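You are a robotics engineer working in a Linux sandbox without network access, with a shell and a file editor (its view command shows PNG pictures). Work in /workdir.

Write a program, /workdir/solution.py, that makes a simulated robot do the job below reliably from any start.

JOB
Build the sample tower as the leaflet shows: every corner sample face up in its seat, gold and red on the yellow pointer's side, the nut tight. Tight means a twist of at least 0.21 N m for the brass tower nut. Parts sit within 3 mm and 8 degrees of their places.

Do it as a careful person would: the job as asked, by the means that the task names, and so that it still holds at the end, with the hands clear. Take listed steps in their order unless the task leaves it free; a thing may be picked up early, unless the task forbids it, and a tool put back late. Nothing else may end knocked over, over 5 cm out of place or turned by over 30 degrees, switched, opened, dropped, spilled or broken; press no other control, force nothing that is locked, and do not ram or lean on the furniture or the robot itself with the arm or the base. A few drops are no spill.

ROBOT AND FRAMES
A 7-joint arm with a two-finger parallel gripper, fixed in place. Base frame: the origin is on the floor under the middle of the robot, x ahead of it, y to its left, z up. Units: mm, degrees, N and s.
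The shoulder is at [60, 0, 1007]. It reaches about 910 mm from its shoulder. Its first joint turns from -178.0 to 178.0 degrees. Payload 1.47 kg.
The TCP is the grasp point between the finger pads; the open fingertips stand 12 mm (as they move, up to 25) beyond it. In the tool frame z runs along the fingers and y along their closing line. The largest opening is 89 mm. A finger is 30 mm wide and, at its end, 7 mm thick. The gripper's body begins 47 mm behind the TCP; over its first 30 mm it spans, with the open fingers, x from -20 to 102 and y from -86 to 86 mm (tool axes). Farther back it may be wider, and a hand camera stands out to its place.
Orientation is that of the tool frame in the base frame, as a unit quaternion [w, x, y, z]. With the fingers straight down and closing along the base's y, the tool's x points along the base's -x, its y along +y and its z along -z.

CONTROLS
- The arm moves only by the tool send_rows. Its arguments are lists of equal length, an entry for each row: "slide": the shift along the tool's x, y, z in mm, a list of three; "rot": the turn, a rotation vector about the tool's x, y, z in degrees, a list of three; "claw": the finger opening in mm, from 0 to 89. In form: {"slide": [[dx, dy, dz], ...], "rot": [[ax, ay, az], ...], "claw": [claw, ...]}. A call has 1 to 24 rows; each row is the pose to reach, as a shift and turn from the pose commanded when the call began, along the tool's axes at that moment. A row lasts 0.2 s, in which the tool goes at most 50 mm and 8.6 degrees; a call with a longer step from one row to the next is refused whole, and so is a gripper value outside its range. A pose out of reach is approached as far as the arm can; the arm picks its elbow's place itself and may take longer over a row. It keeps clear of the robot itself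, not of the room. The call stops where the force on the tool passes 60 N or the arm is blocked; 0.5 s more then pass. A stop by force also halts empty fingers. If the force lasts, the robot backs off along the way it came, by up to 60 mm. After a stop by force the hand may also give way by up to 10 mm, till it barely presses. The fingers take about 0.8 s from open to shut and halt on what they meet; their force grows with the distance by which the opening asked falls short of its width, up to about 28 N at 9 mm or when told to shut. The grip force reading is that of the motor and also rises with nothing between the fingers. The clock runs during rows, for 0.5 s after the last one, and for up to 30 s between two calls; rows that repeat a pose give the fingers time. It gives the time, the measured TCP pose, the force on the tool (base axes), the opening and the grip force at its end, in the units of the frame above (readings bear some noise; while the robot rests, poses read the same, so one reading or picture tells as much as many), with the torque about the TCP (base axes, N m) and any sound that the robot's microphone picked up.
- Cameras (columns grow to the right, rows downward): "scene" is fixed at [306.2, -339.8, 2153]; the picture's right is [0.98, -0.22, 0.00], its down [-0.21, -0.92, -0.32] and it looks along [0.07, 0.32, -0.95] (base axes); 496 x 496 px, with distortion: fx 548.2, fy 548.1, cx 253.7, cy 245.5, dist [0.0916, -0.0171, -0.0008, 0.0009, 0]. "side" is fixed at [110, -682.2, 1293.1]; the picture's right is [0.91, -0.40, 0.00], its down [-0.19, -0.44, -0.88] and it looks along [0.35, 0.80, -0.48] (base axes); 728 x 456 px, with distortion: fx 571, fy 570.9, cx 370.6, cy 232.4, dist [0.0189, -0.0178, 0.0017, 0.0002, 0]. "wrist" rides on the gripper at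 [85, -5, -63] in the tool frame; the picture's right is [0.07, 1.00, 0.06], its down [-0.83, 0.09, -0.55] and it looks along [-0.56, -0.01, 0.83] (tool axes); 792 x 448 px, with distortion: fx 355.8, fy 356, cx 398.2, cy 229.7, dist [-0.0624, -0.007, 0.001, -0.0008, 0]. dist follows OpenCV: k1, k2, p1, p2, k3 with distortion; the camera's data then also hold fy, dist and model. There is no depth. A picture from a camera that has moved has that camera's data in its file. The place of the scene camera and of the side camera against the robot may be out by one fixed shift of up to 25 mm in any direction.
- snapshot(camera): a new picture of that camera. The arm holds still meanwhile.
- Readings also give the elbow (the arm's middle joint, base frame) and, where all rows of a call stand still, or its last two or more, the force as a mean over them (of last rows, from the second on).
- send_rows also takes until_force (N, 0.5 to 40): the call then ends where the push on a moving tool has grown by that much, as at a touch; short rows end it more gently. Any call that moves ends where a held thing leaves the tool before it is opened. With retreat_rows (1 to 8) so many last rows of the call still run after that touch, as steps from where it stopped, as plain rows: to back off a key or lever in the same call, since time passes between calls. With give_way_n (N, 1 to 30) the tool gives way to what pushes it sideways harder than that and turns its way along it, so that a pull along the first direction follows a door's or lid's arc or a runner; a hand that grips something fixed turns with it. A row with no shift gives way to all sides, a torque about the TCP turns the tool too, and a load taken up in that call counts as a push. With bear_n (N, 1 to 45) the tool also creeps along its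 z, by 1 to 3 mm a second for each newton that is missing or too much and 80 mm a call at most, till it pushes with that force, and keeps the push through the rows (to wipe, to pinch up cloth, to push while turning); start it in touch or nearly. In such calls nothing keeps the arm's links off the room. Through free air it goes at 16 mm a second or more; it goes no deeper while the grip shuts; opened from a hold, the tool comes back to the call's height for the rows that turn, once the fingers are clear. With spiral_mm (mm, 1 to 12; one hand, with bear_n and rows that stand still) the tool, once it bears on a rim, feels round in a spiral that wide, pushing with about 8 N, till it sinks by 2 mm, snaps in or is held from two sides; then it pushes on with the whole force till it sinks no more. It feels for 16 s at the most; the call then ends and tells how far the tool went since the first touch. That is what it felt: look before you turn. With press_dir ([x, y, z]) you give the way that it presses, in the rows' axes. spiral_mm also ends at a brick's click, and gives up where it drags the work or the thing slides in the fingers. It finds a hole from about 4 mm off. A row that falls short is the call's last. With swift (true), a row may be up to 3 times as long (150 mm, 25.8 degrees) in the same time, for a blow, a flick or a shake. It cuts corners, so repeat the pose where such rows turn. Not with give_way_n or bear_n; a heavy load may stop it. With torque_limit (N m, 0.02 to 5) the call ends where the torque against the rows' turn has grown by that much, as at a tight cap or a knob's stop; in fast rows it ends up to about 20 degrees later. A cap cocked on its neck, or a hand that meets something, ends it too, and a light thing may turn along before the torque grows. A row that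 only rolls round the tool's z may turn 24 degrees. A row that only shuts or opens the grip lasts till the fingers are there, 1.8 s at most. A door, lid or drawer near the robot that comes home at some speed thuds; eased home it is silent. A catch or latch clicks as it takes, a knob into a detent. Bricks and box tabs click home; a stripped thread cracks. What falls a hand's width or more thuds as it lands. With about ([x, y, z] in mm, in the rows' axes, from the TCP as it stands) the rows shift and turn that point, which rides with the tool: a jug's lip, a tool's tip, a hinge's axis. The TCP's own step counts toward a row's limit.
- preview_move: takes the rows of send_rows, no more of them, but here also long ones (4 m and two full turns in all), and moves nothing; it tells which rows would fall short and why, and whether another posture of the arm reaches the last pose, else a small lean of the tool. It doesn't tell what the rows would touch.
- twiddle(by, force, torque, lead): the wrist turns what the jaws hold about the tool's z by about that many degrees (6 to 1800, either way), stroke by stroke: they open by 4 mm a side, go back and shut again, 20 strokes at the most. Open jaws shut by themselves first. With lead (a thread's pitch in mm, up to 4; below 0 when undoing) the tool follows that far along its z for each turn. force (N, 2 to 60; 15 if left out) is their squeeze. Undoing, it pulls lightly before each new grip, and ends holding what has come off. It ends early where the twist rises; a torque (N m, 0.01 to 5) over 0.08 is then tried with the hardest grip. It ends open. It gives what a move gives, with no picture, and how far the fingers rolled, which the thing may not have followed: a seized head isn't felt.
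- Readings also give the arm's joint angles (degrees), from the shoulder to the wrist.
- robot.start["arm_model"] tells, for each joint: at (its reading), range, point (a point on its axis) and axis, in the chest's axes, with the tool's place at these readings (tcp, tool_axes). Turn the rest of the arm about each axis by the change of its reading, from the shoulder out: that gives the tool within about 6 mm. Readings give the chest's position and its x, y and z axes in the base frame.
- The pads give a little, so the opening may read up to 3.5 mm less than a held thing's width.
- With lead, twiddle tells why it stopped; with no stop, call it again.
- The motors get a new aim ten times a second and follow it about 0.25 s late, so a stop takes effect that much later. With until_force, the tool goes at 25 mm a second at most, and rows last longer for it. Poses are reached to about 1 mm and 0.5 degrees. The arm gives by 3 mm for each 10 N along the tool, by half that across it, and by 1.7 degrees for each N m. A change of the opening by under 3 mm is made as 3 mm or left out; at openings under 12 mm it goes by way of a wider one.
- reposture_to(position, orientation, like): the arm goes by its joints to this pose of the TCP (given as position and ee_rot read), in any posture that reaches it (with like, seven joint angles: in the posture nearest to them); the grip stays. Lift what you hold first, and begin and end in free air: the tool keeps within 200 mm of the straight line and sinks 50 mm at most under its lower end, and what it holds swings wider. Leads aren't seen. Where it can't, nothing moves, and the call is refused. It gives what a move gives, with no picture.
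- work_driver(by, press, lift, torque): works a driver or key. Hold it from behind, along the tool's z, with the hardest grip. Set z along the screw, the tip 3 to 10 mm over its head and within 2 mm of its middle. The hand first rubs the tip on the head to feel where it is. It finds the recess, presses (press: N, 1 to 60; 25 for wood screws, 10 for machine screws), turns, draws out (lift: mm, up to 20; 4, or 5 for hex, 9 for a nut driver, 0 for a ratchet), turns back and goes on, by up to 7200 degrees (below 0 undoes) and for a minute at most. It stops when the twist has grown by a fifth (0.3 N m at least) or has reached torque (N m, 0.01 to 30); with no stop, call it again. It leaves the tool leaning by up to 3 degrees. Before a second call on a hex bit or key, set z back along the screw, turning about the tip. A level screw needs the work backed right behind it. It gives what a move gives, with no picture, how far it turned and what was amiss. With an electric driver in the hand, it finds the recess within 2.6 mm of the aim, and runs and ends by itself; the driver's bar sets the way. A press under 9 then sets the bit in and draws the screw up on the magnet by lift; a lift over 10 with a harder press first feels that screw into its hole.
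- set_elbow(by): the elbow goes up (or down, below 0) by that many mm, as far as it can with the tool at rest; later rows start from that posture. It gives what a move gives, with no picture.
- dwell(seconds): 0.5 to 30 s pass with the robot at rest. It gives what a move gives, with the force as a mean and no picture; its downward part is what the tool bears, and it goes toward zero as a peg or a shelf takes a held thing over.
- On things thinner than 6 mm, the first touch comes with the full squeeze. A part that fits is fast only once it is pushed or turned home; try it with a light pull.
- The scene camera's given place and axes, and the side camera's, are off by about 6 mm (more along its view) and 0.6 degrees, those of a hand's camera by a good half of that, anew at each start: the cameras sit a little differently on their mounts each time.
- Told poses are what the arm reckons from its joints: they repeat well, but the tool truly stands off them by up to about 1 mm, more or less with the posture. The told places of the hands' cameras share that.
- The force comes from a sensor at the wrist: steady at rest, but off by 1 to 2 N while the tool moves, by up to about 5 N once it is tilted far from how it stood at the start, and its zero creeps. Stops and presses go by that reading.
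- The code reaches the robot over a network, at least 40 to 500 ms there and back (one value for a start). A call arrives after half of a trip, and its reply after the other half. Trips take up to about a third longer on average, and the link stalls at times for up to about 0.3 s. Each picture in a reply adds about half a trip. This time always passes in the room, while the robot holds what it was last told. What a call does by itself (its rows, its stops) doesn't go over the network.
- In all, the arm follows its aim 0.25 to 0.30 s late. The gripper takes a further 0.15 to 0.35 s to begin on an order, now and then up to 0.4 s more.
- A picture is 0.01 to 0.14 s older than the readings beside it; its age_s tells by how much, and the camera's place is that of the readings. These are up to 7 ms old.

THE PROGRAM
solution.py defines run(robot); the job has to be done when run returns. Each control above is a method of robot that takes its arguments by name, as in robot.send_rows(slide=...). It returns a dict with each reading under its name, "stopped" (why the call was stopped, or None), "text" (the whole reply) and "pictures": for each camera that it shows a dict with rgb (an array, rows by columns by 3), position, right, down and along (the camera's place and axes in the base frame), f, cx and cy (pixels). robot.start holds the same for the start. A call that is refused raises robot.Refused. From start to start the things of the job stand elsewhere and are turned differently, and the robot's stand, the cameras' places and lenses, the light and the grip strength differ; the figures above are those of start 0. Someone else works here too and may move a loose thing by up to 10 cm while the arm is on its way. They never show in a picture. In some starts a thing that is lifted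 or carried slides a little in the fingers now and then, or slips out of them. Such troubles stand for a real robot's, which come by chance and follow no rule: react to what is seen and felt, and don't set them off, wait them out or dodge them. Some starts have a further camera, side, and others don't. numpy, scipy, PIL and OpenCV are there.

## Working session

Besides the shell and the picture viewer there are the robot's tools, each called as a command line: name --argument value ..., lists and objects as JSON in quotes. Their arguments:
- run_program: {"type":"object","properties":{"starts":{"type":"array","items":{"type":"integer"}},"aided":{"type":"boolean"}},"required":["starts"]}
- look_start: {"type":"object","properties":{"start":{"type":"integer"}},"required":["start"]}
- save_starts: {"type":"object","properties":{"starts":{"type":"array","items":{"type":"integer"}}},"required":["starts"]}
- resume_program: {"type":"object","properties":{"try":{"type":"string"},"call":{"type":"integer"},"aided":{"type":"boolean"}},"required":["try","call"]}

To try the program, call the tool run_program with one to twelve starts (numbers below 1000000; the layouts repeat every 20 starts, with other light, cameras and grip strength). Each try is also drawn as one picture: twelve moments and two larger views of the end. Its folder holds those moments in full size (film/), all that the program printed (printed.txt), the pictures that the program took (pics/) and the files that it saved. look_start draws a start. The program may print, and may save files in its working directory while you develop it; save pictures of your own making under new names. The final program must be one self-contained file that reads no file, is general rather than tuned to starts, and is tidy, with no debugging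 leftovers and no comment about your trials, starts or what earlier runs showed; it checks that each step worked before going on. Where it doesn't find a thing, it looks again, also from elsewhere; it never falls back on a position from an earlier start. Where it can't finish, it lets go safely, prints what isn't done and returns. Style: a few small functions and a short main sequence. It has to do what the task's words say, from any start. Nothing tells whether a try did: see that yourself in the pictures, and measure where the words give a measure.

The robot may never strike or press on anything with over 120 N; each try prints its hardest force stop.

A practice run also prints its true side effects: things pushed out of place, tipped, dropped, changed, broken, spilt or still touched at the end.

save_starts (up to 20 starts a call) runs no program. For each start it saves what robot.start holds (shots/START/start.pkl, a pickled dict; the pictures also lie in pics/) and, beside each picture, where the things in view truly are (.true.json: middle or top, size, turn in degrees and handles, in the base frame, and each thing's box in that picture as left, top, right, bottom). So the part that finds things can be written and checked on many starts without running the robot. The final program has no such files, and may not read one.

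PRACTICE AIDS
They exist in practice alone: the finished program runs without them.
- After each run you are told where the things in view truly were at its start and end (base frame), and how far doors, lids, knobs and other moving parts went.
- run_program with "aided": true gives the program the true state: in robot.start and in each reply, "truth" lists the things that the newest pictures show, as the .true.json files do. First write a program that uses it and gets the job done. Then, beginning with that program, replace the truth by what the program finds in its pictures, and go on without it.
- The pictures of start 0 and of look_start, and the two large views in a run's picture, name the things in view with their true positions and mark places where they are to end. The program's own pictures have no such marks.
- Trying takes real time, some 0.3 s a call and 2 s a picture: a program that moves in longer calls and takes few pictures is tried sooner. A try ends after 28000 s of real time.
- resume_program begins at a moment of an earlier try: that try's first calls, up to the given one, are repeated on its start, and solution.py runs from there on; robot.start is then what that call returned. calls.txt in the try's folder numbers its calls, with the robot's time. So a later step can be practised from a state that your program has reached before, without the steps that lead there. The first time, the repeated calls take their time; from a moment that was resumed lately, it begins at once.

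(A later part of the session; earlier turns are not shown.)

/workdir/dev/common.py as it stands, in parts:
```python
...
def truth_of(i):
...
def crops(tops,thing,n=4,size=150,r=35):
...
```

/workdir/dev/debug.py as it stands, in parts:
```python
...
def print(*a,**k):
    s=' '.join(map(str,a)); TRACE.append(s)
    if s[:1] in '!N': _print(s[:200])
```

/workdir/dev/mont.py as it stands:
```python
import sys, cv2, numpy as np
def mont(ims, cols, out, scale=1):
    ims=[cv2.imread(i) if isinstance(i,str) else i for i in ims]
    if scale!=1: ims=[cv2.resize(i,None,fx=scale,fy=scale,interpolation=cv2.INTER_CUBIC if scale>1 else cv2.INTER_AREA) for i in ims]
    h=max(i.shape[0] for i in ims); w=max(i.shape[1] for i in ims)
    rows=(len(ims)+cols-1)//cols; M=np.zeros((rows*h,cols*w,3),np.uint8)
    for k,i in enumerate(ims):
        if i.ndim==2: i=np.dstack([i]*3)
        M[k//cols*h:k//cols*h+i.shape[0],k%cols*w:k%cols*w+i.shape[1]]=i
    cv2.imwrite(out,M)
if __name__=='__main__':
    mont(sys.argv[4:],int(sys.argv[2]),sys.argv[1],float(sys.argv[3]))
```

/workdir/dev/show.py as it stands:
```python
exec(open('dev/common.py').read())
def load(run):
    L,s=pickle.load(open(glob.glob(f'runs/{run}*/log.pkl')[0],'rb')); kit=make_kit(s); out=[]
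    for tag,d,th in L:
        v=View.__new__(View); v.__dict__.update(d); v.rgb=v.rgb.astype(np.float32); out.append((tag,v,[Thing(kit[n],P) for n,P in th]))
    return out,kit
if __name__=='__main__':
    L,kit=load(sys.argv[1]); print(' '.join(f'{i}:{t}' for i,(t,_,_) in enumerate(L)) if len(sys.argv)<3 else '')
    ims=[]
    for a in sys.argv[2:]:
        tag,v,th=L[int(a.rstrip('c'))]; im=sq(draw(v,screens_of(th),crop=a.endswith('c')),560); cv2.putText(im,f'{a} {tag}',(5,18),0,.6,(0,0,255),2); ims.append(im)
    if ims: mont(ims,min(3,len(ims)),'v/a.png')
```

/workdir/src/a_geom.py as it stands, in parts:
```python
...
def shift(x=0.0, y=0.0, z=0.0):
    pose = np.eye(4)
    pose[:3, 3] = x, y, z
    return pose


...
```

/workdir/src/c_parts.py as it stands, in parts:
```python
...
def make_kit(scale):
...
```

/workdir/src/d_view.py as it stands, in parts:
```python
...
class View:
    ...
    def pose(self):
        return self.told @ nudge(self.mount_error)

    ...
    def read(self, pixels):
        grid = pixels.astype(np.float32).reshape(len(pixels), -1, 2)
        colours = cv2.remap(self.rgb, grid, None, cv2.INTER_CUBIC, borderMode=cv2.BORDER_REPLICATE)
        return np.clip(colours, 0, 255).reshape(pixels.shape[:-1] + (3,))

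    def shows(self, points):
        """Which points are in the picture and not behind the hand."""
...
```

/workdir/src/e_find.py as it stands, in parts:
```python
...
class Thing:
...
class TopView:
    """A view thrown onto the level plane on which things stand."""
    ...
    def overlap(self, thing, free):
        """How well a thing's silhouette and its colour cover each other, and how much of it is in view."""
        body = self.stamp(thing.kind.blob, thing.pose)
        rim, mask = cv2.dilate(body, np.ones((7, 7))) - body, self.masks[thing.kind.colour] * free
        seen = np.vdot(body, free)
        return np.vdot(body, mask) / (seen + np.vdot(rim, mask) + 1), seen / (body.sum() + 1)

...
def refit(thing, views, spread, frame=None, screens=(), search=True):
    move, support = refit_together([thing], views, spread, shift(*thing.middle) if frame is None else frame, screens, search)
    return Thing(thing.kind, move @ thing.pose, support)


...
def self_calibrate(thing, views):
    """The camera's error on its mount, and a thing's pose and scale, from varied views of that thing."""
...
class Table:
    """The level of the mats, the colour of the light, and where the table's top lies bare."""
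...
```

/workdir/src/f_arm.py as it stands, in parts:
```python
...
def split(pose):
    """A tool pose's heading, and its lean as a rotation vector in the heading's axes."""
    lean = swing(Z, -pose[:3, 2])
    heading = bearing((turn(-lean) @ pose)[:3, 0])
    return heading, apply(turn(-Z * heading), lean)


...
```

```bash
cd /workdir; cut -c1-220 runs/016_start2/trace.txt | head -70; grep -n -B8 -A12 '^! s\|^! 5' runs/016_start1/trace.txt | cut -c1-200 | head -130
```

```text
cal 8 [ 5.1  1.   3.9 -0.4  0.3 -0.4] 1.066 0.77 f 220.10 [ 94.1   2.5 -67.8] #7
found 20 [('small tier', 0.46), ('medium tier', 0.53), ('large tier', 0.53), ('header', 0.73), ('sleeve', 0.66), ('sleeve', 0.64), ('sleeve', 0.63), ('small white sample', 0.74), ('medium white sample', 0.74), ('medium b
  tower [-0.4  2.7 -6.4  0.   0.  -1.5] 0.76 0.79 0.89 #18
 inspect [476.6 684.  770.1] 19 / 20 #20
! not there sleeve [476.6 684.  770.1]
 inspect [581.1 480.9 767.5] 19 / 20 #22
! not there sleeve [581.1 480.9 767.5]
 inspect [472.2 686.7 766. ] 19 / 20 #24
! not there sleeve [472.2 686.7 766. ]
 inspect [581.3 480.6 767.5] 19 / 20 #26
! not there sleeve [581.3 480.6 767.5]
 inspect [472.  686.6 766.6] 19 / 20 #28
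! not there sleeve [472.  686.6 766.6]
 inspect [581.3 480.7 767.5] 19 / 20 #30
! not there sleeve [581.3 480.7 767.5]
 inspect [472.  687.  766.2] 19 / 20 #32
! not there sleeve [472.  687.  766.2]
 inspect [581.4 480.4 767.3] 19 / 20 #34
! not there sleeve [581.4 480.4 767.3]
 inspect [472.  686.4 766.5] 20 / 20 #36
sleeve at [476.8 681.9 757.7] tilt 0.00 0.63
  plan 0.25 26.22 inf
  pre [ 0.6 -0.6  0.3  0.   0.   0. ] 0.97 room 15.87 #37
  down None [-0.4 -0.6  0.6  0.   0.3  0.1] [ 33.  71.  40.  60. -23.  30. 148.]
! 265.90 sleeve : the arm did not get where it should (None) [ 525.4  349.6 1008.7] 25.60
  lower True [-0.8  0.2 -1.  -0.1  0.1  0.1] [0.7 0.9 1.7]
  tower [-0.2  0.3 -0.6  0.   0.   0.5] 0.83 0.82 #39
 inspect [581.5 480.3 767. ] 19 / 20 #41
! not there sleeve [581.5 480.3 767. ]
 inspect [471.6 686.6 766.1] 19 / 20 #43
! not there sleeve [471.6 686.6 766.1]
 inspect [581.3 480.7 767.2] 19 / 20 #45
! not there sleeve [581.3 480.7 767.2]
 inspect [471.7 687.  766. ] 19 / 20 #47
! not there sleeve [471.7 687.  766. ]
 inspect [581.2 480.9 767.1] 19 / 20 #49
! not there sleeve [581.2 480.9 767.1]
 inspect [471.1 688.  764.9] 19 / 20 #51
! not there sleeve [471.1 688.  764.9]
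 inspect [581.1 480.8 767.4] 19 / 20 #53
! not there sleeve [581.1 480.8 767.4]
 inspect [471.5 687.  765.8] 19 / 20 #55
! not there sleeve [471.5 687.  765.8]
 inspect [581.2 480.9 767.1] 19 / 20 #57
! not there sleeve [581.2 480.9 767.1]
! 413.00 sleeve : the sleeve was not found [571.2 432.6 875.1] 88.40
  tower [ 0.  -0.   0.1  0.   0.  -0. ] 0.86 0.84 #59
 inspect [471.8 686.5 766. ] 19 / 20 #61
! not there sleeve [471.8 686.5 766. ]
 inspect [580.9 481.1 767.5] 20 / 20 #63
! not there sleeve [580.9 481.1 767.5]
 inspect [471.3 687.5 765.7] 19 / 20 #65
! not there sleeve [471.3 687.5 765.7]
 inspect [580.9 481.1 767.4] 19 / 20 #67
! not there sleeve [580.9 481.1 767.4]
 inspect [471.9 686.7 766.1] 19 / 20 #69
! not there sleeve [471.9 686.7 766.1]
 inspect [581.1 480.7 766.9] 19 / 20 #71
! not there sleeve [581.1 480.7 766.9]
 inspect [472.1 686.6 766.2] 19 / 20 #73
! not there sleeve [472.1 686.6 766.2]
 inspect [581.1 480.6 767. ] 19 / 20 #75
! not there sleeve [581.1 480.6 767. ]
 inspect [471.7 687.  765.7] 20 / 20 #77
sleeve at [476.3 682.7 756.4] tilt 0.00 0.63
  plan 0.25 26.22 inf
  pre [-0.2 -0.7  0.1  0.   0.   0. ] 0.97 room 14.87 #78
  down None [ 0.4  0.1 -0.5  0.1 -0.1  0.4] [ 61.  64. -11.  58.  50.  36. 113.]
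! 574.40 sleeve : the arm did not get where it should (None) [ 523.9  341.2 1010.4] 25.20
  lower True [ 0.4  0.3  0.1 -0.3 -0.3 -0.2] [1.2 0.8 1.9]
38-  tower [ 0.3 -0.2  0.   0.   0.   0. ] 0.80 0.76 #44
39-  tier on foot [ -0.1   0.1  41.4   0.6  -0.3 -90.1]
40-  CHECK [0.  0.  0.7 0.9 0.7 0.4] 0.87 #45
41- inspect [487.9  17.7 755. ] 17 / 17 #47
42-large blue sample at [490.4  12.7 746. ] tilt 0.00 0.73
43-  plan 0.14 71.63 inf
44-  pre [-0.6  0.4  0.   0.   0.   0.2] 0.67 room 19.31 #48
45-  down None [-1.1  0.5  0.8 -0.2 -0.1 -0.4] [  4.  12.   0. 140.  -0.  28.  60.]
46:! slid large blue sample [-3.7  0.6  2.1 -0.2 -0.7 -0. ] 0.85 71.70 #49
47-  tier [-0.2 -0.   0.4 -0.6 -0.3 -0. ] 0.93 #50
48-  lower False [-0.   0.9  8.9  0.   0.4 -0.2] [ 0.4  0.1 -0.2]
49-  inhand [ 0.1 -0.2 -0.   0.1  0.2 -0.1] 0.87 71.70 #51
50-  tier [-0.5  0.1  0.7 -0.6 -0.5  0. ] 0.88 #52
51-  lower False [-0.3  0.1 -0.2  0.3 -0.1  0.1] [0.2 0.4 1. ]
52-  tower [ 0.4 -0.1  0.2  0.   0.   0. ] 0.73 0.76 #54
53-  tier on foot [  0.1   0.   41.5   1.4  -1.6 -89.9]
54-  CHECK [ 0.4  0.2 -0.4  0.9 -0.5  0.1] 0.84 #55
55- inspect [581.   34.4 754.9] 16 / 16 #57
56-large red sample at [580.7  34.3 746.2] tilt 0.00 0.81
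57-  plan 0.51 71.63 inf
58-  pre [ 0.3  0.1 -0.5  0.   0.   0.3] 0.94 room 30.00 #58
--
80-  tower [-0.3  0.2 -0.3  0.   0.  -0.4] 0.74 0.70 #74
81-  tier on foot [  0.3  -0.1  41.3   0.3  -0.5 -89.9]
82-  CHECK [-0.3  0.8 -1.   0.3  0.5 -0.6] 0.80 #75
83- inspect [204.4 464.8 757.1] 14 / 14 #77
84-sleeve at [204.6 465.5 745.1] tilt 0.00 0.84
85-  plan 0.16 25.69 inf
86-  pre [-1.8  0.1  0.4 -0.   0.  -0. ] 0.98 room 17.44 #78
87-  down None [-0.5 -0.2  0.   0.3 -0.  -0. ] [ 16.  45.  50. 109.  -3.  56.  63.]
88:! slid sleeve [-1.2 -0.  -2.9  0.7 -8.   0. ] 0.82 25.20 #79
89-  rod [-1.   0.1 -0. ] 0.76 #80
90-  lower False [ 0.6  0.3 -0.8  0.  -0.1 -0.2] [ 0.4  0.1 -0.2]
91-  lower True [ -0.6   0.8 110.1   0.3  -0.1  -0.1] [-1.   1.5  0.5]
92:! spiral None [ -0.7   2.3 -79.8] [ 0.6 -0.1  0. ]
93-  lower True [-0.8  1.8 -0.7  0.3 -0.2 -0.4] [1.2 2.9 0. ]
94-  tower [-0.5 -1.  -0.4  0.   0.  -0.6] 0.73 0.72 #82
95-  CHECK [ 0.5 -0.5 -0.4 -0.7 -0.2 -0. ] 0.89 #83
96- inspect [266.9 356.7 757.6] 13 / 13 #85
97-medium tier at [266.5 357.1 745.8] tilt 0.00 0.89
98-  plan 0.16 25.69 inf
99-  pre [-0.6  0.4 -0.1  0.  -0.   0. ] 0.89 room 16.30 #86
100-  down None [ 0.4 -0.6 -0.2 -0.1 -0.  -0.2] [  2.  40.  51. 115.  -7.  65.  48.]
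101:! 501.20 medium tier : the medium tier was not lifted [272.9 357.4 821.9] 0.00
102-  tower [-0.   0.3 -0.3  0.   0.  -0.2] 0.73 0.74 #88
103- inspect [266.1 357.2 746.3] 13 / 13 #90
104-medium tier at [266.3 356.7 745.9] tilt 0.00 0.90
105-  plan 0.16 25.69 inf
106-  pre [-0.5  0.3 -0.2 -0.  -0.  -0.1] 0.87 room 16.31 #91
107-  down None [-0.2 -0.4 -0.  -0.1 -0.  -0.2] [ 43.  27.   6. 115.  21.  68.  27.]
108-  inhand [-0.6 -0.1 -0.1  0.   0.2 -0. ] 0.88 25.80 #92
109-  lower False [-0.6 -0.5  0.1 -0.1  0.2 -0.2] [ 0.2 -0.4 -0.8]
110-  lower True [-0.7 -0.5  1.6  0.   0.2  0.4] [-0.3 -1.   0.4]
111-  inhand [ 0.6  0.3  0.1  0.  -0.   0. ] 0.89 25.80 #93
112-  on rod 0.85 #94
113-  tower [-0.3 -0.1  0.4  0.   0.   0.4] 0.82 0.80 #96
114-  CHECK [ 0.1 -0.   0.5  0.1  0.2  0.1] 0.82 #97
115- inspect [ 427.1 -123.4  755.6] 12 / 12 #99
116-medium white sample at [ 426.7 -123.1  747.2] tilt 0.00 0.82
117-  plan 0.51 57.64 inf
118-  pre [ 0.4  0.3 -0.   0.   0.  -0. ] 0.98 room 8.11 #100
119-  down None [-0.1  0.3 -0.1  0.3  0.1 -0.1] [ -8.   6. -12. 148.   2.  26. 106.]
120:! slid medium white sample [-0.4 -0.3 -1.5 -0.2 -3.5  0.4] 0.70 57.50 #101
121-  tier [ 0.2  0.2  0.2 -0.1  0.  -0. ] 0.91 #102
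122-  lower False [ 1.3 -0.2  9.2 -0.3 -0.4  0.1] [ 0.1 -0.5  0. ]
123-  inhand [-0.6  0.1 -1.1 -0.4 -0.2  0.1] 0.86 57.50 #103
124-  tier [ 0.   0.1  0.5 -0.1 -0.1  0. ] 0.88 #104
125-  lower False [-0.1  0.4 -0.8  0.3  0.2  0.1] [ 0.1 -0.7  0. ]
126-  tower [ 0.3 -0.5  0.   0.   0.   0.6] 0.83 0.71 #106
127-  tier on foot [  -0.     0.    89.4    0.4   -0.1 -179.9]
128-  CHECK [ 0.   0.4  0.7  0.9  0.2 -0.9] 0.89 #107
129- inspect [ 500.9 -138.5  754.1] 11 / 11 #109
130-medium blue sample at [ 500.5 -138.7  746.8] tilt 0.00 0.83
131-  plan 0.43 57.64 inf
132-  pre [0.2 0.3 0.3 0.  0.  0. ] 0.91 room 13.17 #110
--
154-  tower [-0.1  0.1 -0.1  0.   0.   0.1] 0.78 0.61 #126
155-  tier on foot [   0.1   -0.1   89.3    0.7   -0.2 -179.4]
156-  CHECK [ 0.5  0.5 -0.2  0.4  0.5  0.4] 0.91 #127
157- inspect [ 356.1 -130.7  755.5] 9 / 9 #129
158-medium gold sample at [ 356.2 -131.3  744.4] tilt 0.00 0.76
159-  plan 1.30 57.64 inf
160-  pre [-0.4 -0.3 -0.4  0.   0.  -0.2] 0.69 room 30.00 #130
161-  down None [-0.3 -0.1  0.7  0.  -0.3  0.1] [-37.  -6.  15. 162.   4.  23.  13.]
162:! slid medium gold sample [ 0.9  0.1  2.9 -0.1 -0.1  0. ] 0.75 57.50 #131
163-  tier [-0.3  0.3  0.2  0.3 -0.2  0.2] 0.84 #132
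164-  lower False [ 0.2 -0.4  8.9 -0.1 -0.2 -0. ] [ 0.4 -0.3  0. ]
165-  inhand [ 0.5  0.   0.2 -0.1 -0.1  0.1] 0.88 57.50 #133
166-  tier [-0.6  0.3  0.4  0.1 -0.2  0.3] 0.79 #134
167-  lower False [ 0.2 -0.8  0.9  0.1  0.1 -0. ] [ 1.4 -0.6  1.3]
168-  tower [ 0.   0.4 -0.1  0.   0.  -0.6] 0.70 0.82 #136
169-  tier on foot [  -0.1   -0.1   89.2    0.1    0.  -179.4]
170-  CHECK [ 0.   0.9 -0.4  0.5 -0.   0.7] 0.73 #137
171- inspect [207.8 523.7 757.1] 8 / 8 #139
172-sleeve at [207.9 523.4 745.1] tilt 0.00 0.83
173-  plan 0.16 25.69 inf
174-  pre [-1.6  0.5  0.4 -0.  -0.  -0. ] 0.99 room 30.00 #140
```

View /workdir/runs/016_start1/film.png

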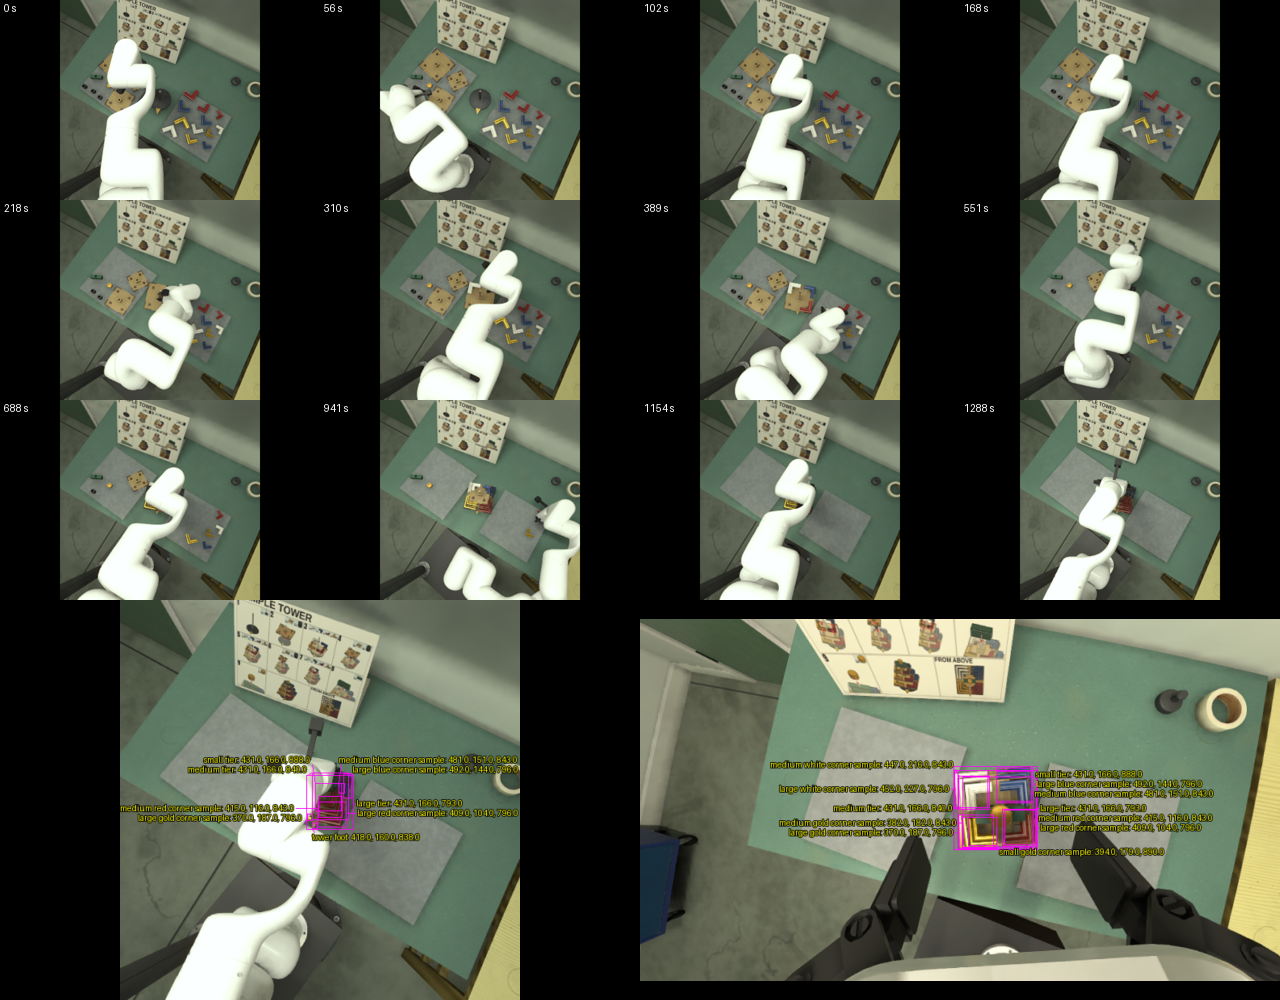

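```bash
cd /workdir; tail -42 runs/016_start1/trace.txt | cut -c1-200; head -3 runs/016_start1/trace.txt | cut -c1-300; python3 -c "
exec(open('dev/common.py').read())
for i in range(20): print(i, round(truth_of(i)[1],3), end='; ')"; python3 dev/show.py 016_start2 0c 1c 2c 3c 4c 5c 6c 7c 10
```

```text
  CHECK [-0.  -0.  -0.4 -1.4 -0.9 -0.2] 0.81 #184
 inspect [ 449.7 -204.1  750.6] 3 / 3 #186
small gold sample at [ 450.9 -201.7  745.6] tilt 0.00 0.73
  plan 1.19 43.75 inf
  pre [-0.1  0.3 -0.2  0.   0.   0. ] 0.94 room 30.00 #187
  down None [ 0.   0.5 -0.  -0.  -0.  -0.1] [  4.  15. -32. 137.  16.  31. -59.]
  inhand [ 0.7 -0.8  1.1  0.3  0.7 -0. ] 0.82 43.50 #188
  tier [-0.2 -0.4 -0.3  0.1  0.1  0.3] 0.84 #189
  lower False [-0.4  0.   9.3 -0.2  0.2 -0.1] [ 0.6 -0.7  0.2]
  inhand [ 0.4  0.3 -0.7  0.1 -0.9  0.3] 0.83 43.50 #190
  tier [-0.2 -0.3 -0.1  0.4  0.1  0.2] 0.87 #191
  lower False [ 0.4 -0.9  1.   0.2  0.   0.1] [ 0.4 -0.5  3.5]
  tower [-0.5 -0.1  0.   0.   0.   0.7] 0.73 0.78 #193
  tier on foot [ -0.   -0.  137.2   0.   -0.1 -90.3]
  CHECK [ 0.6  0.  -1.2  0.3  1.   0. ] 0.84 #194
 inspect [290.3 572.3 759.1] 2 / 2 #196
header at [290.1 571.9 745.7] tilt 0.00 0.88
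  plan 0.16 21.61 inf
  pre [ 0.4  0.2 -0.4  0.   0.   0. ] 0.84 room 30.00 #197
  down None [ 0.1  0.4 -0.2  0.1  0.1  0.1] [ 60.  42.  10.  90.  -9.  49. -51.]
  inhand [ 0.4 -0.7  0.6  0.2  0.1  0.6] 0.92 22.10 #198
  rod [ 0.1  0.2 -0.1] 0.75 #199
  lower False [ 0.7 -0.1  0.6  0.  -0.  -0.1] [ 0.3 -0.7 -0.1]
  lower True [-0.1 -0.4  1.4  0.  -0.  -0.1] [ 0.3 -0.6  0.6]
  tower [ 0.1  0.4  0.5  0.   0.  -0.3] 0.72 0.84 #201
  CHECK [-0.2  0.2  0.5  0.4 -0.1 -0.1] 0.80 #202
 inspect [300.  471.3 753.8] 1 / 1 #204
nut at [299.9 471.7 746.5] tilt 0.00 0.76
  plan 0.02 30.91 inf
  pre [-0.3  0.2 -0.   0.   0.   0. ] 0.76 room 30.00 #205
  down None [-0.2 -0.  -0.1  0.3 -0.2 -0.3] [ 45.  29.  19. 115. -14.  39.  73.]
  inhand [0.1 0.6 0.6 0.  0.3 0. ] 0.83 31.30 #206
  rod [ 0.4 -0.4  0.2] 0.70 #207
  lower False [ 0.1 -0.1  0.3  0.3  0.4  0.3] [ 0.6 -0.5 -0.7]
  lower True [-0.6  0.1  7.8 -0.2 -0.  -0. ] [-0.1 -1.6 -3.7]
  twiddle 1050.00 None [430.2 166.  965. ] [ 0.4 -0.4  0.2]
  twiddle 900.00 None [430.4 165.7 961.9] [ 0.4 -0.3  0.3]
  twiddle 206.00 the twist at the wrist rose to the torque asked for [430.6 166.  960.8] [ 0.5 -0.3  0.1]
  tighten 0.36 stopped in row 17: the torque grew by the amo [ 0.3  0.3  0.7 -0.   0.3 19.1] [ 0.4 -0.4  0.3] 0.01 31.60
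  tighten 0.36 stopped in row 16: the torque grew by the amo [ 1.7  0.4  2.  -0.1  0.1 15.9] [ 0.3 -0.5  0.2] -0.20 30.90
  tower [-0.2 -0.3 -0.   0.   0.  -0.9] 0.66 0.69 #209
  CHECK [-0.   0.3  0.8  0.5 -0.1  0. ] 0.74 #210
cal 8 [-3.6  5.6  0.3 -0.3  0.3 -0. ] 1.044 0.80 f 217.50 [ 86.6  -1.7 -62. ] #7
found 20 [] #15
  tower [ 0.5 -0.3 -1.1  0.   0.   0.4] 0.81 0.90 0.84 #18
0 1.0; 1 1.047; 2 1.053; 3 0.989; 4 0.974; 5 0.995; 6 1.016; 7 0.979; 8 1.042; 9 1.005; 10 1.032; 11 0.979; 12 1.047; 13 1.021; 14 1.0; 15 1.011; 16 0.984; 17 1.042; 18 1.005; 19 1.016; 
```

View /workdir/v/a.png

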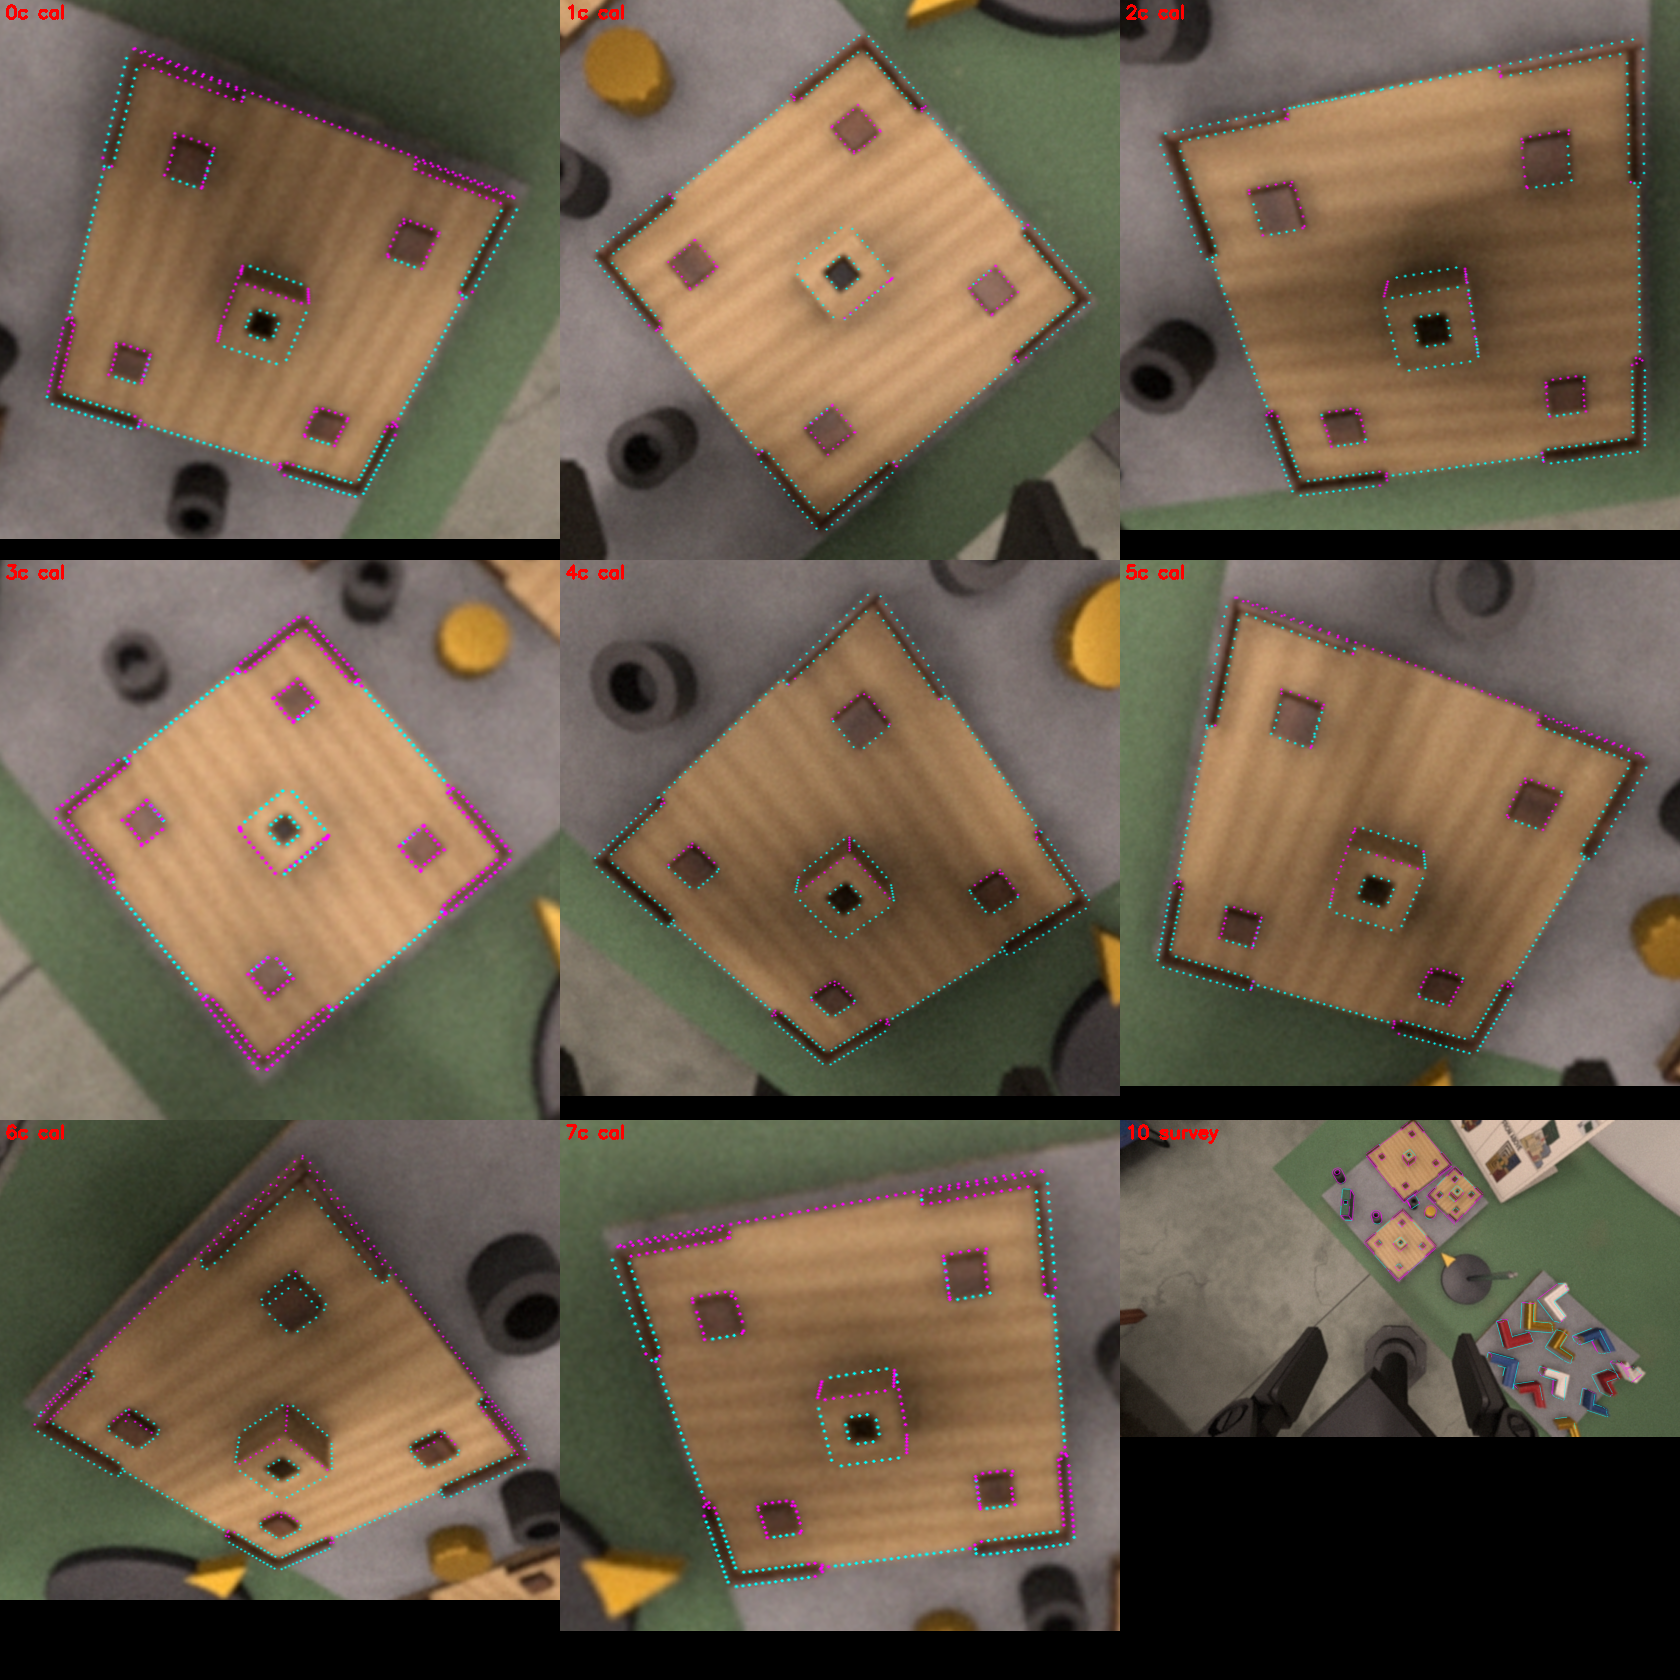

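```bash
cd /workdir; ls runs/016_start2; grep -n -i "short\|reach" runs/016_start2/calls.txt | head; sed -n 88,100p runs/016_start2/calls.txt | cut -c1-260; python3 - <<'E'
import json,glob
for i in (2,1,0):
    T={}
    for f in glob.glob(f'/workdir/shots/{i}/pics/*.true.json'):
        for t in json.load(open(f))['things']: T[t['name']]=t['size']
    print(i,{k:v for k,v in T.items() if 'tier' in k or 'foot' in k or 'sleeve' in k})
E
cat > dev/t1.py <<'E'
exec(open('dev/show.py').read().split("if __name__")[0])
def table(run):
    t=Table.__new__(Table); t.__dict__.update(pickle.load(open(glob.glob(f'runs/{run}*/table.pkl')[0],'rb'))); return t
E
python3 - <<'E'
exec(open('/workdir/dev/t1.py').read())
L,kit=load('016_start2'); T=table('016_start2'); print(T.level,T.white)
rows=[]
for a in (19,21,35):
    tops=[TopView(L[k][1],T) for k in (a,a+1)]
    for P in [(477,682,757),(577,486,757),(474,524,757)]:
        th=Thing(kit['sleeve'],shift(*P)); r=refit(th,[t.view for t in tops],(3,3,4,0,0,4))
        print(a,P,r.pose[:3,3],r.score,[np.round(t.overlap(r,t.valid.astype(np.float32)),2) for t in tops])
        rows+=crops(tops,r,2,200,25)
mont(rows,8,'v/a.png')
E
```

```text
calls.txt
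film
film.png
log.pkl
pics
printed.txt
solution.py
table.pkl
trace.txt
88 245.3 s snapshot
89 253.6 s send_rows
90 254.0 s snapshot
91 256.8 s send_rows
92 258.3 s send_rows
93 260.0 s send_rows
94 264.1 s send_rows
95 265.9 s send_rows
96 267.9 s dwell
97 271.5 s send_rows
98 273.2 s send_rows
99 275.9 s send_rows
100 277.9 s send_rows
2 {'tower foot': [141.0, 170.0, 200.0], 'black sleeve': [26.0, 26.0, 24.0], 'large tier': [171.0, 171.0, 24.0], 'medium tier': [139.0, 139.0, 24.0], 'small tier': [109.0, 109.0, 24.0]}
1 {'tower foot': [140.0, 169.0, 199.0], 'black sleeve': [26.0, 26.0, 24.0], 'large tier': [170.0, 170.0, 24.0], 'medium tier': [138.0, 138.0, 24.0], 'small tier': [108.0, 108.0, 24.0]}
0 {'tower foot': [134.0, 162.0, 190.0], 'black sleeve': [25.0, 25.0, 23.0], 'large tier': [163.0, 163.0, 23.0], 'medium tier': [133.0, 133.0, 23.0], 'small tier': [104.0, 104.0, 23.0]}
757.4079446959817 [1.07 0.98 0.95]
19 (477, 682, 757) [476.7  681.75 755.98] 0.7729884558170634 [array([0.43, 0.99], dtype=float32), array([0.45, 0.99], dtype=float32)]
19 (577, 486, 757) [581.17 480.81 755.27] 0.9667675947274763 [array([0.84, 1.  ], dtype=float32), array([0.85, 1.  ], dtype=float32)]
19 (474, 524, 757) [475.6  519.64 754.69] 0.9542200677493726 [array([0.84, 1.  ], dtype=float32), array([0.63, 0.12], dtype=float32)]
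21 (477, 682, 757) [472.16 687.03 753.5 ] 0.9823642091899161 [array([0.87, 1.  ], dtype=float32), array([0.83, 0.38], dtype=float32)]
21 (577, 486, 757) [576.63 486.28 757.55] 0.7497473122073276 [array([0.31, 0.99], dtype=float32), array([0.34, 0.99], dtype=float32)]
21 (474, 524, 757) [470.69 525.23 753.55] 0.9724554844165999 [array([0.77, 1.  ], dtype=float32), array([0.84, 1.  ], dtype=float32)]
35 (477, 682, 757) [476.72 681.8  757.71] 0.8166478733738664 [array([0.41, 0.99], dtype=float32), array([0.45, 0.99], dtype=float32)]
35 (577, 486, 757) [581.34 480.59 755.15] 0.9541845464650768 [array([0.86, 1.  ], dtype=float32), array([0.83, 1.  ], dtype=float32)]
35 (474, 524, 757) [475.78 519.45 754.58] 0.9338090762809576 [array([0.55, 0.07], dtype=float32), array([0.84, 1.  ], dtype=float32)]
```

View /workdir/v/a.png

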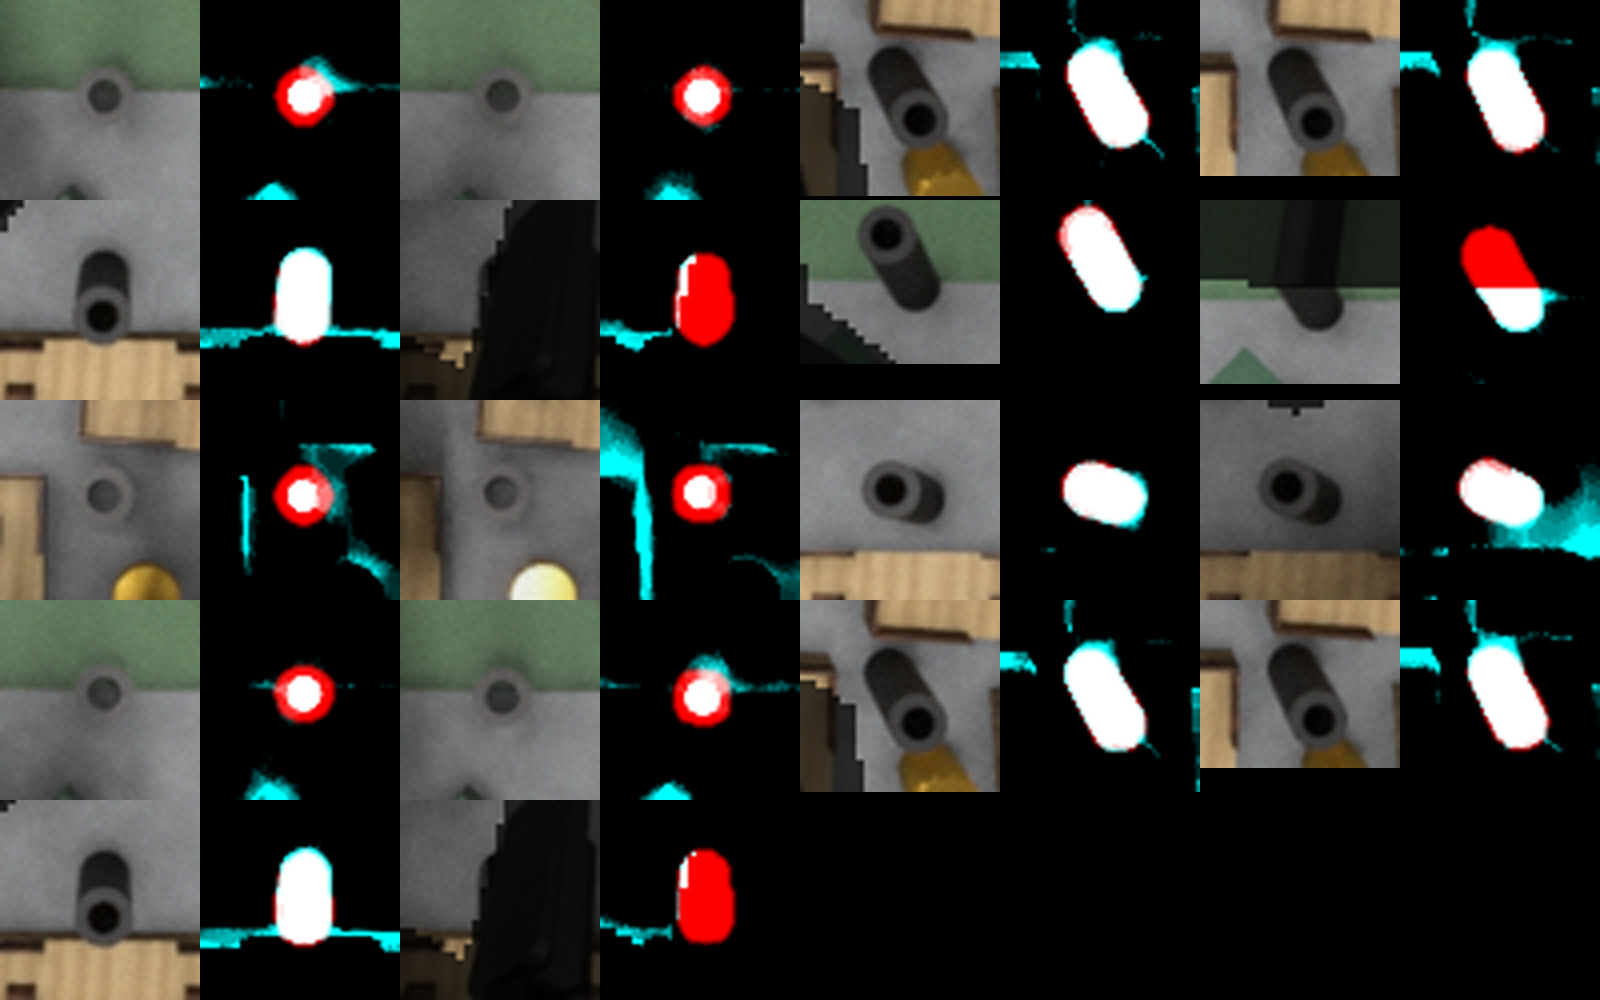

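```bash
cd /workdir; cat > dev/t2.py <<'E'
exec(open('/workdir/dev/t1.py').read())
for run in sys.argv[1:]:
    L,kit=load(run); i=int(run.split('start')[1]); tr,s=truth_of(i)
    cal=[v for t,v,_ in L if t=='cal']; far=[v for t,v,_ in L if t=='survey']; tier=L[0][2][0]
    print(run,s,kit['nut'].scale,cal[0].mount_error, tier.pose[:3,3],[P[:3,3] for n,P,_ in tr if n==tier.kind.name])
    for v in cal+far: print(v.pose[:3,3]-tier.middle, '%.2f'%v.shows(tier.points).mean(), '%.2f'%refit(tier,[v],(.3,.3,.3,0,0,0),search=False).score, (refit(tier,[v],(2,2,3,0,0,1)).pose-tier.pose)[:3,3])
    views=sorted(far, key=lambda view: -view.shows(tier.points).mean())[:2]
    for sc in (1.0,1.03,1.05,1.066):
      for vs in (views+cal,far+cal):
        e,seen,scale=self_calibrate(Thing(make_kit(sc)[tier.kind.name],tier.pose),vs); print(sc,e,seen.pose[:3,3],'%.3f %.3f'%(seen.score,scale))
E
python3 dev/t2.py 016_start2
```

```text
016_start2 1.0526315789473684 1.0658966993436283 [ 5.15  0.97  3.85 -0.43  0.29 -0.42] [476.21 428.76 757.41] [array([476., 428., 757.])]
[  24.86 -100.47  228.39] 1.00 0.78 [-0.33  0.34 -1.11]
[-15.82  11.56 189.56] 1.00 0.69 [-0.2   0.4  -0.19]
[ 73.8  -16.35 169.76] 1.00 0.73 [ 0.07 -0.2   0.22]
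[-33.   -27.67 331.73] 1.00 0.85 [ 0.81  0.09 -0.97]
[ 55.4   63.54 171.25] 1.00 0.78 [ 0.06  0.04 -0.  ]
[-23.49  86.61 170.84] 1.00 0.81 [ 0.1  -0.22 -0.21]
[-97.44 101.69 133.2 ] 1.00 0.82 [-0.18 -0.39 -0.37]
[-111.83   36.06  228.16] 1.00 0.78 [ 0.58 -0.31 -0.84]
[-293.08  103.79  417.68] 1.00 0.56 [3.04 1.07 3.39]
[-16.18 130.13 418.17] 0.85 0.53 [ 1.58 -2.22 -0.64]
[-67.15 -90.31 416.37] 1.00 0.83 [ 0.5   0.21 -2.08]
[ 192.83 -155.7   417.75] 0.74 0.30 [-2.81 -1.42 -2.6 ]
[  36.5  -314.81  418.86] 1.00 0.23 [-3.22 -0.09 -3.19]
[ 227.02 -493.19  416.79] 0.61 0.18 [-5.75 -1.63 -1.49]
[  53.68 -564.23  416.86] 0.94 0.31 [-6.18  2.43 -3.67]
[ -92.4  -765.14  417.85] 0.00 0.00 [0. 0. 0.]
1.0 [ 6.32  1.29  6.14 -0.36 -0.04  0.06] [476.14 428.75 757.69] 0.787 1.054
1.0 [ 5.66  2.14  7.01 -0.2   0.09  0.01] [476.14 428.82 758.4 ] 0.758 1.047
1.03 [ 5.15  0.88  3.94 -0.45  0.29 -0.43] [476.23 428.75 757.3 ] 0.774 1.066
1.03 [ 6.34  1.46  6.36 -0.31 -0.05  0.08] [476.1  428.78 757.74] 0.798 1.053
1.05 [ 6.33  1.28  6.09 -0.36 -0.05  0.06] [476.15 428.76 757.67] 0.787 1.055
1.05 [ 6.34  1.48  6.34 -0.31 -0.05  0.08] [476.1  428.78 757.74] 0.797 1.053
1.066 [ 5.15  0.87  3.91 -0.45  0.29 -0.42] [476.23 428.75 757.3 ] 0.773 1.066
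1.066 [ 6.34  1.44  6.37 -0.32 -0.05  0.08] [476.1  428.77 757.73] 0.794 1.053
```

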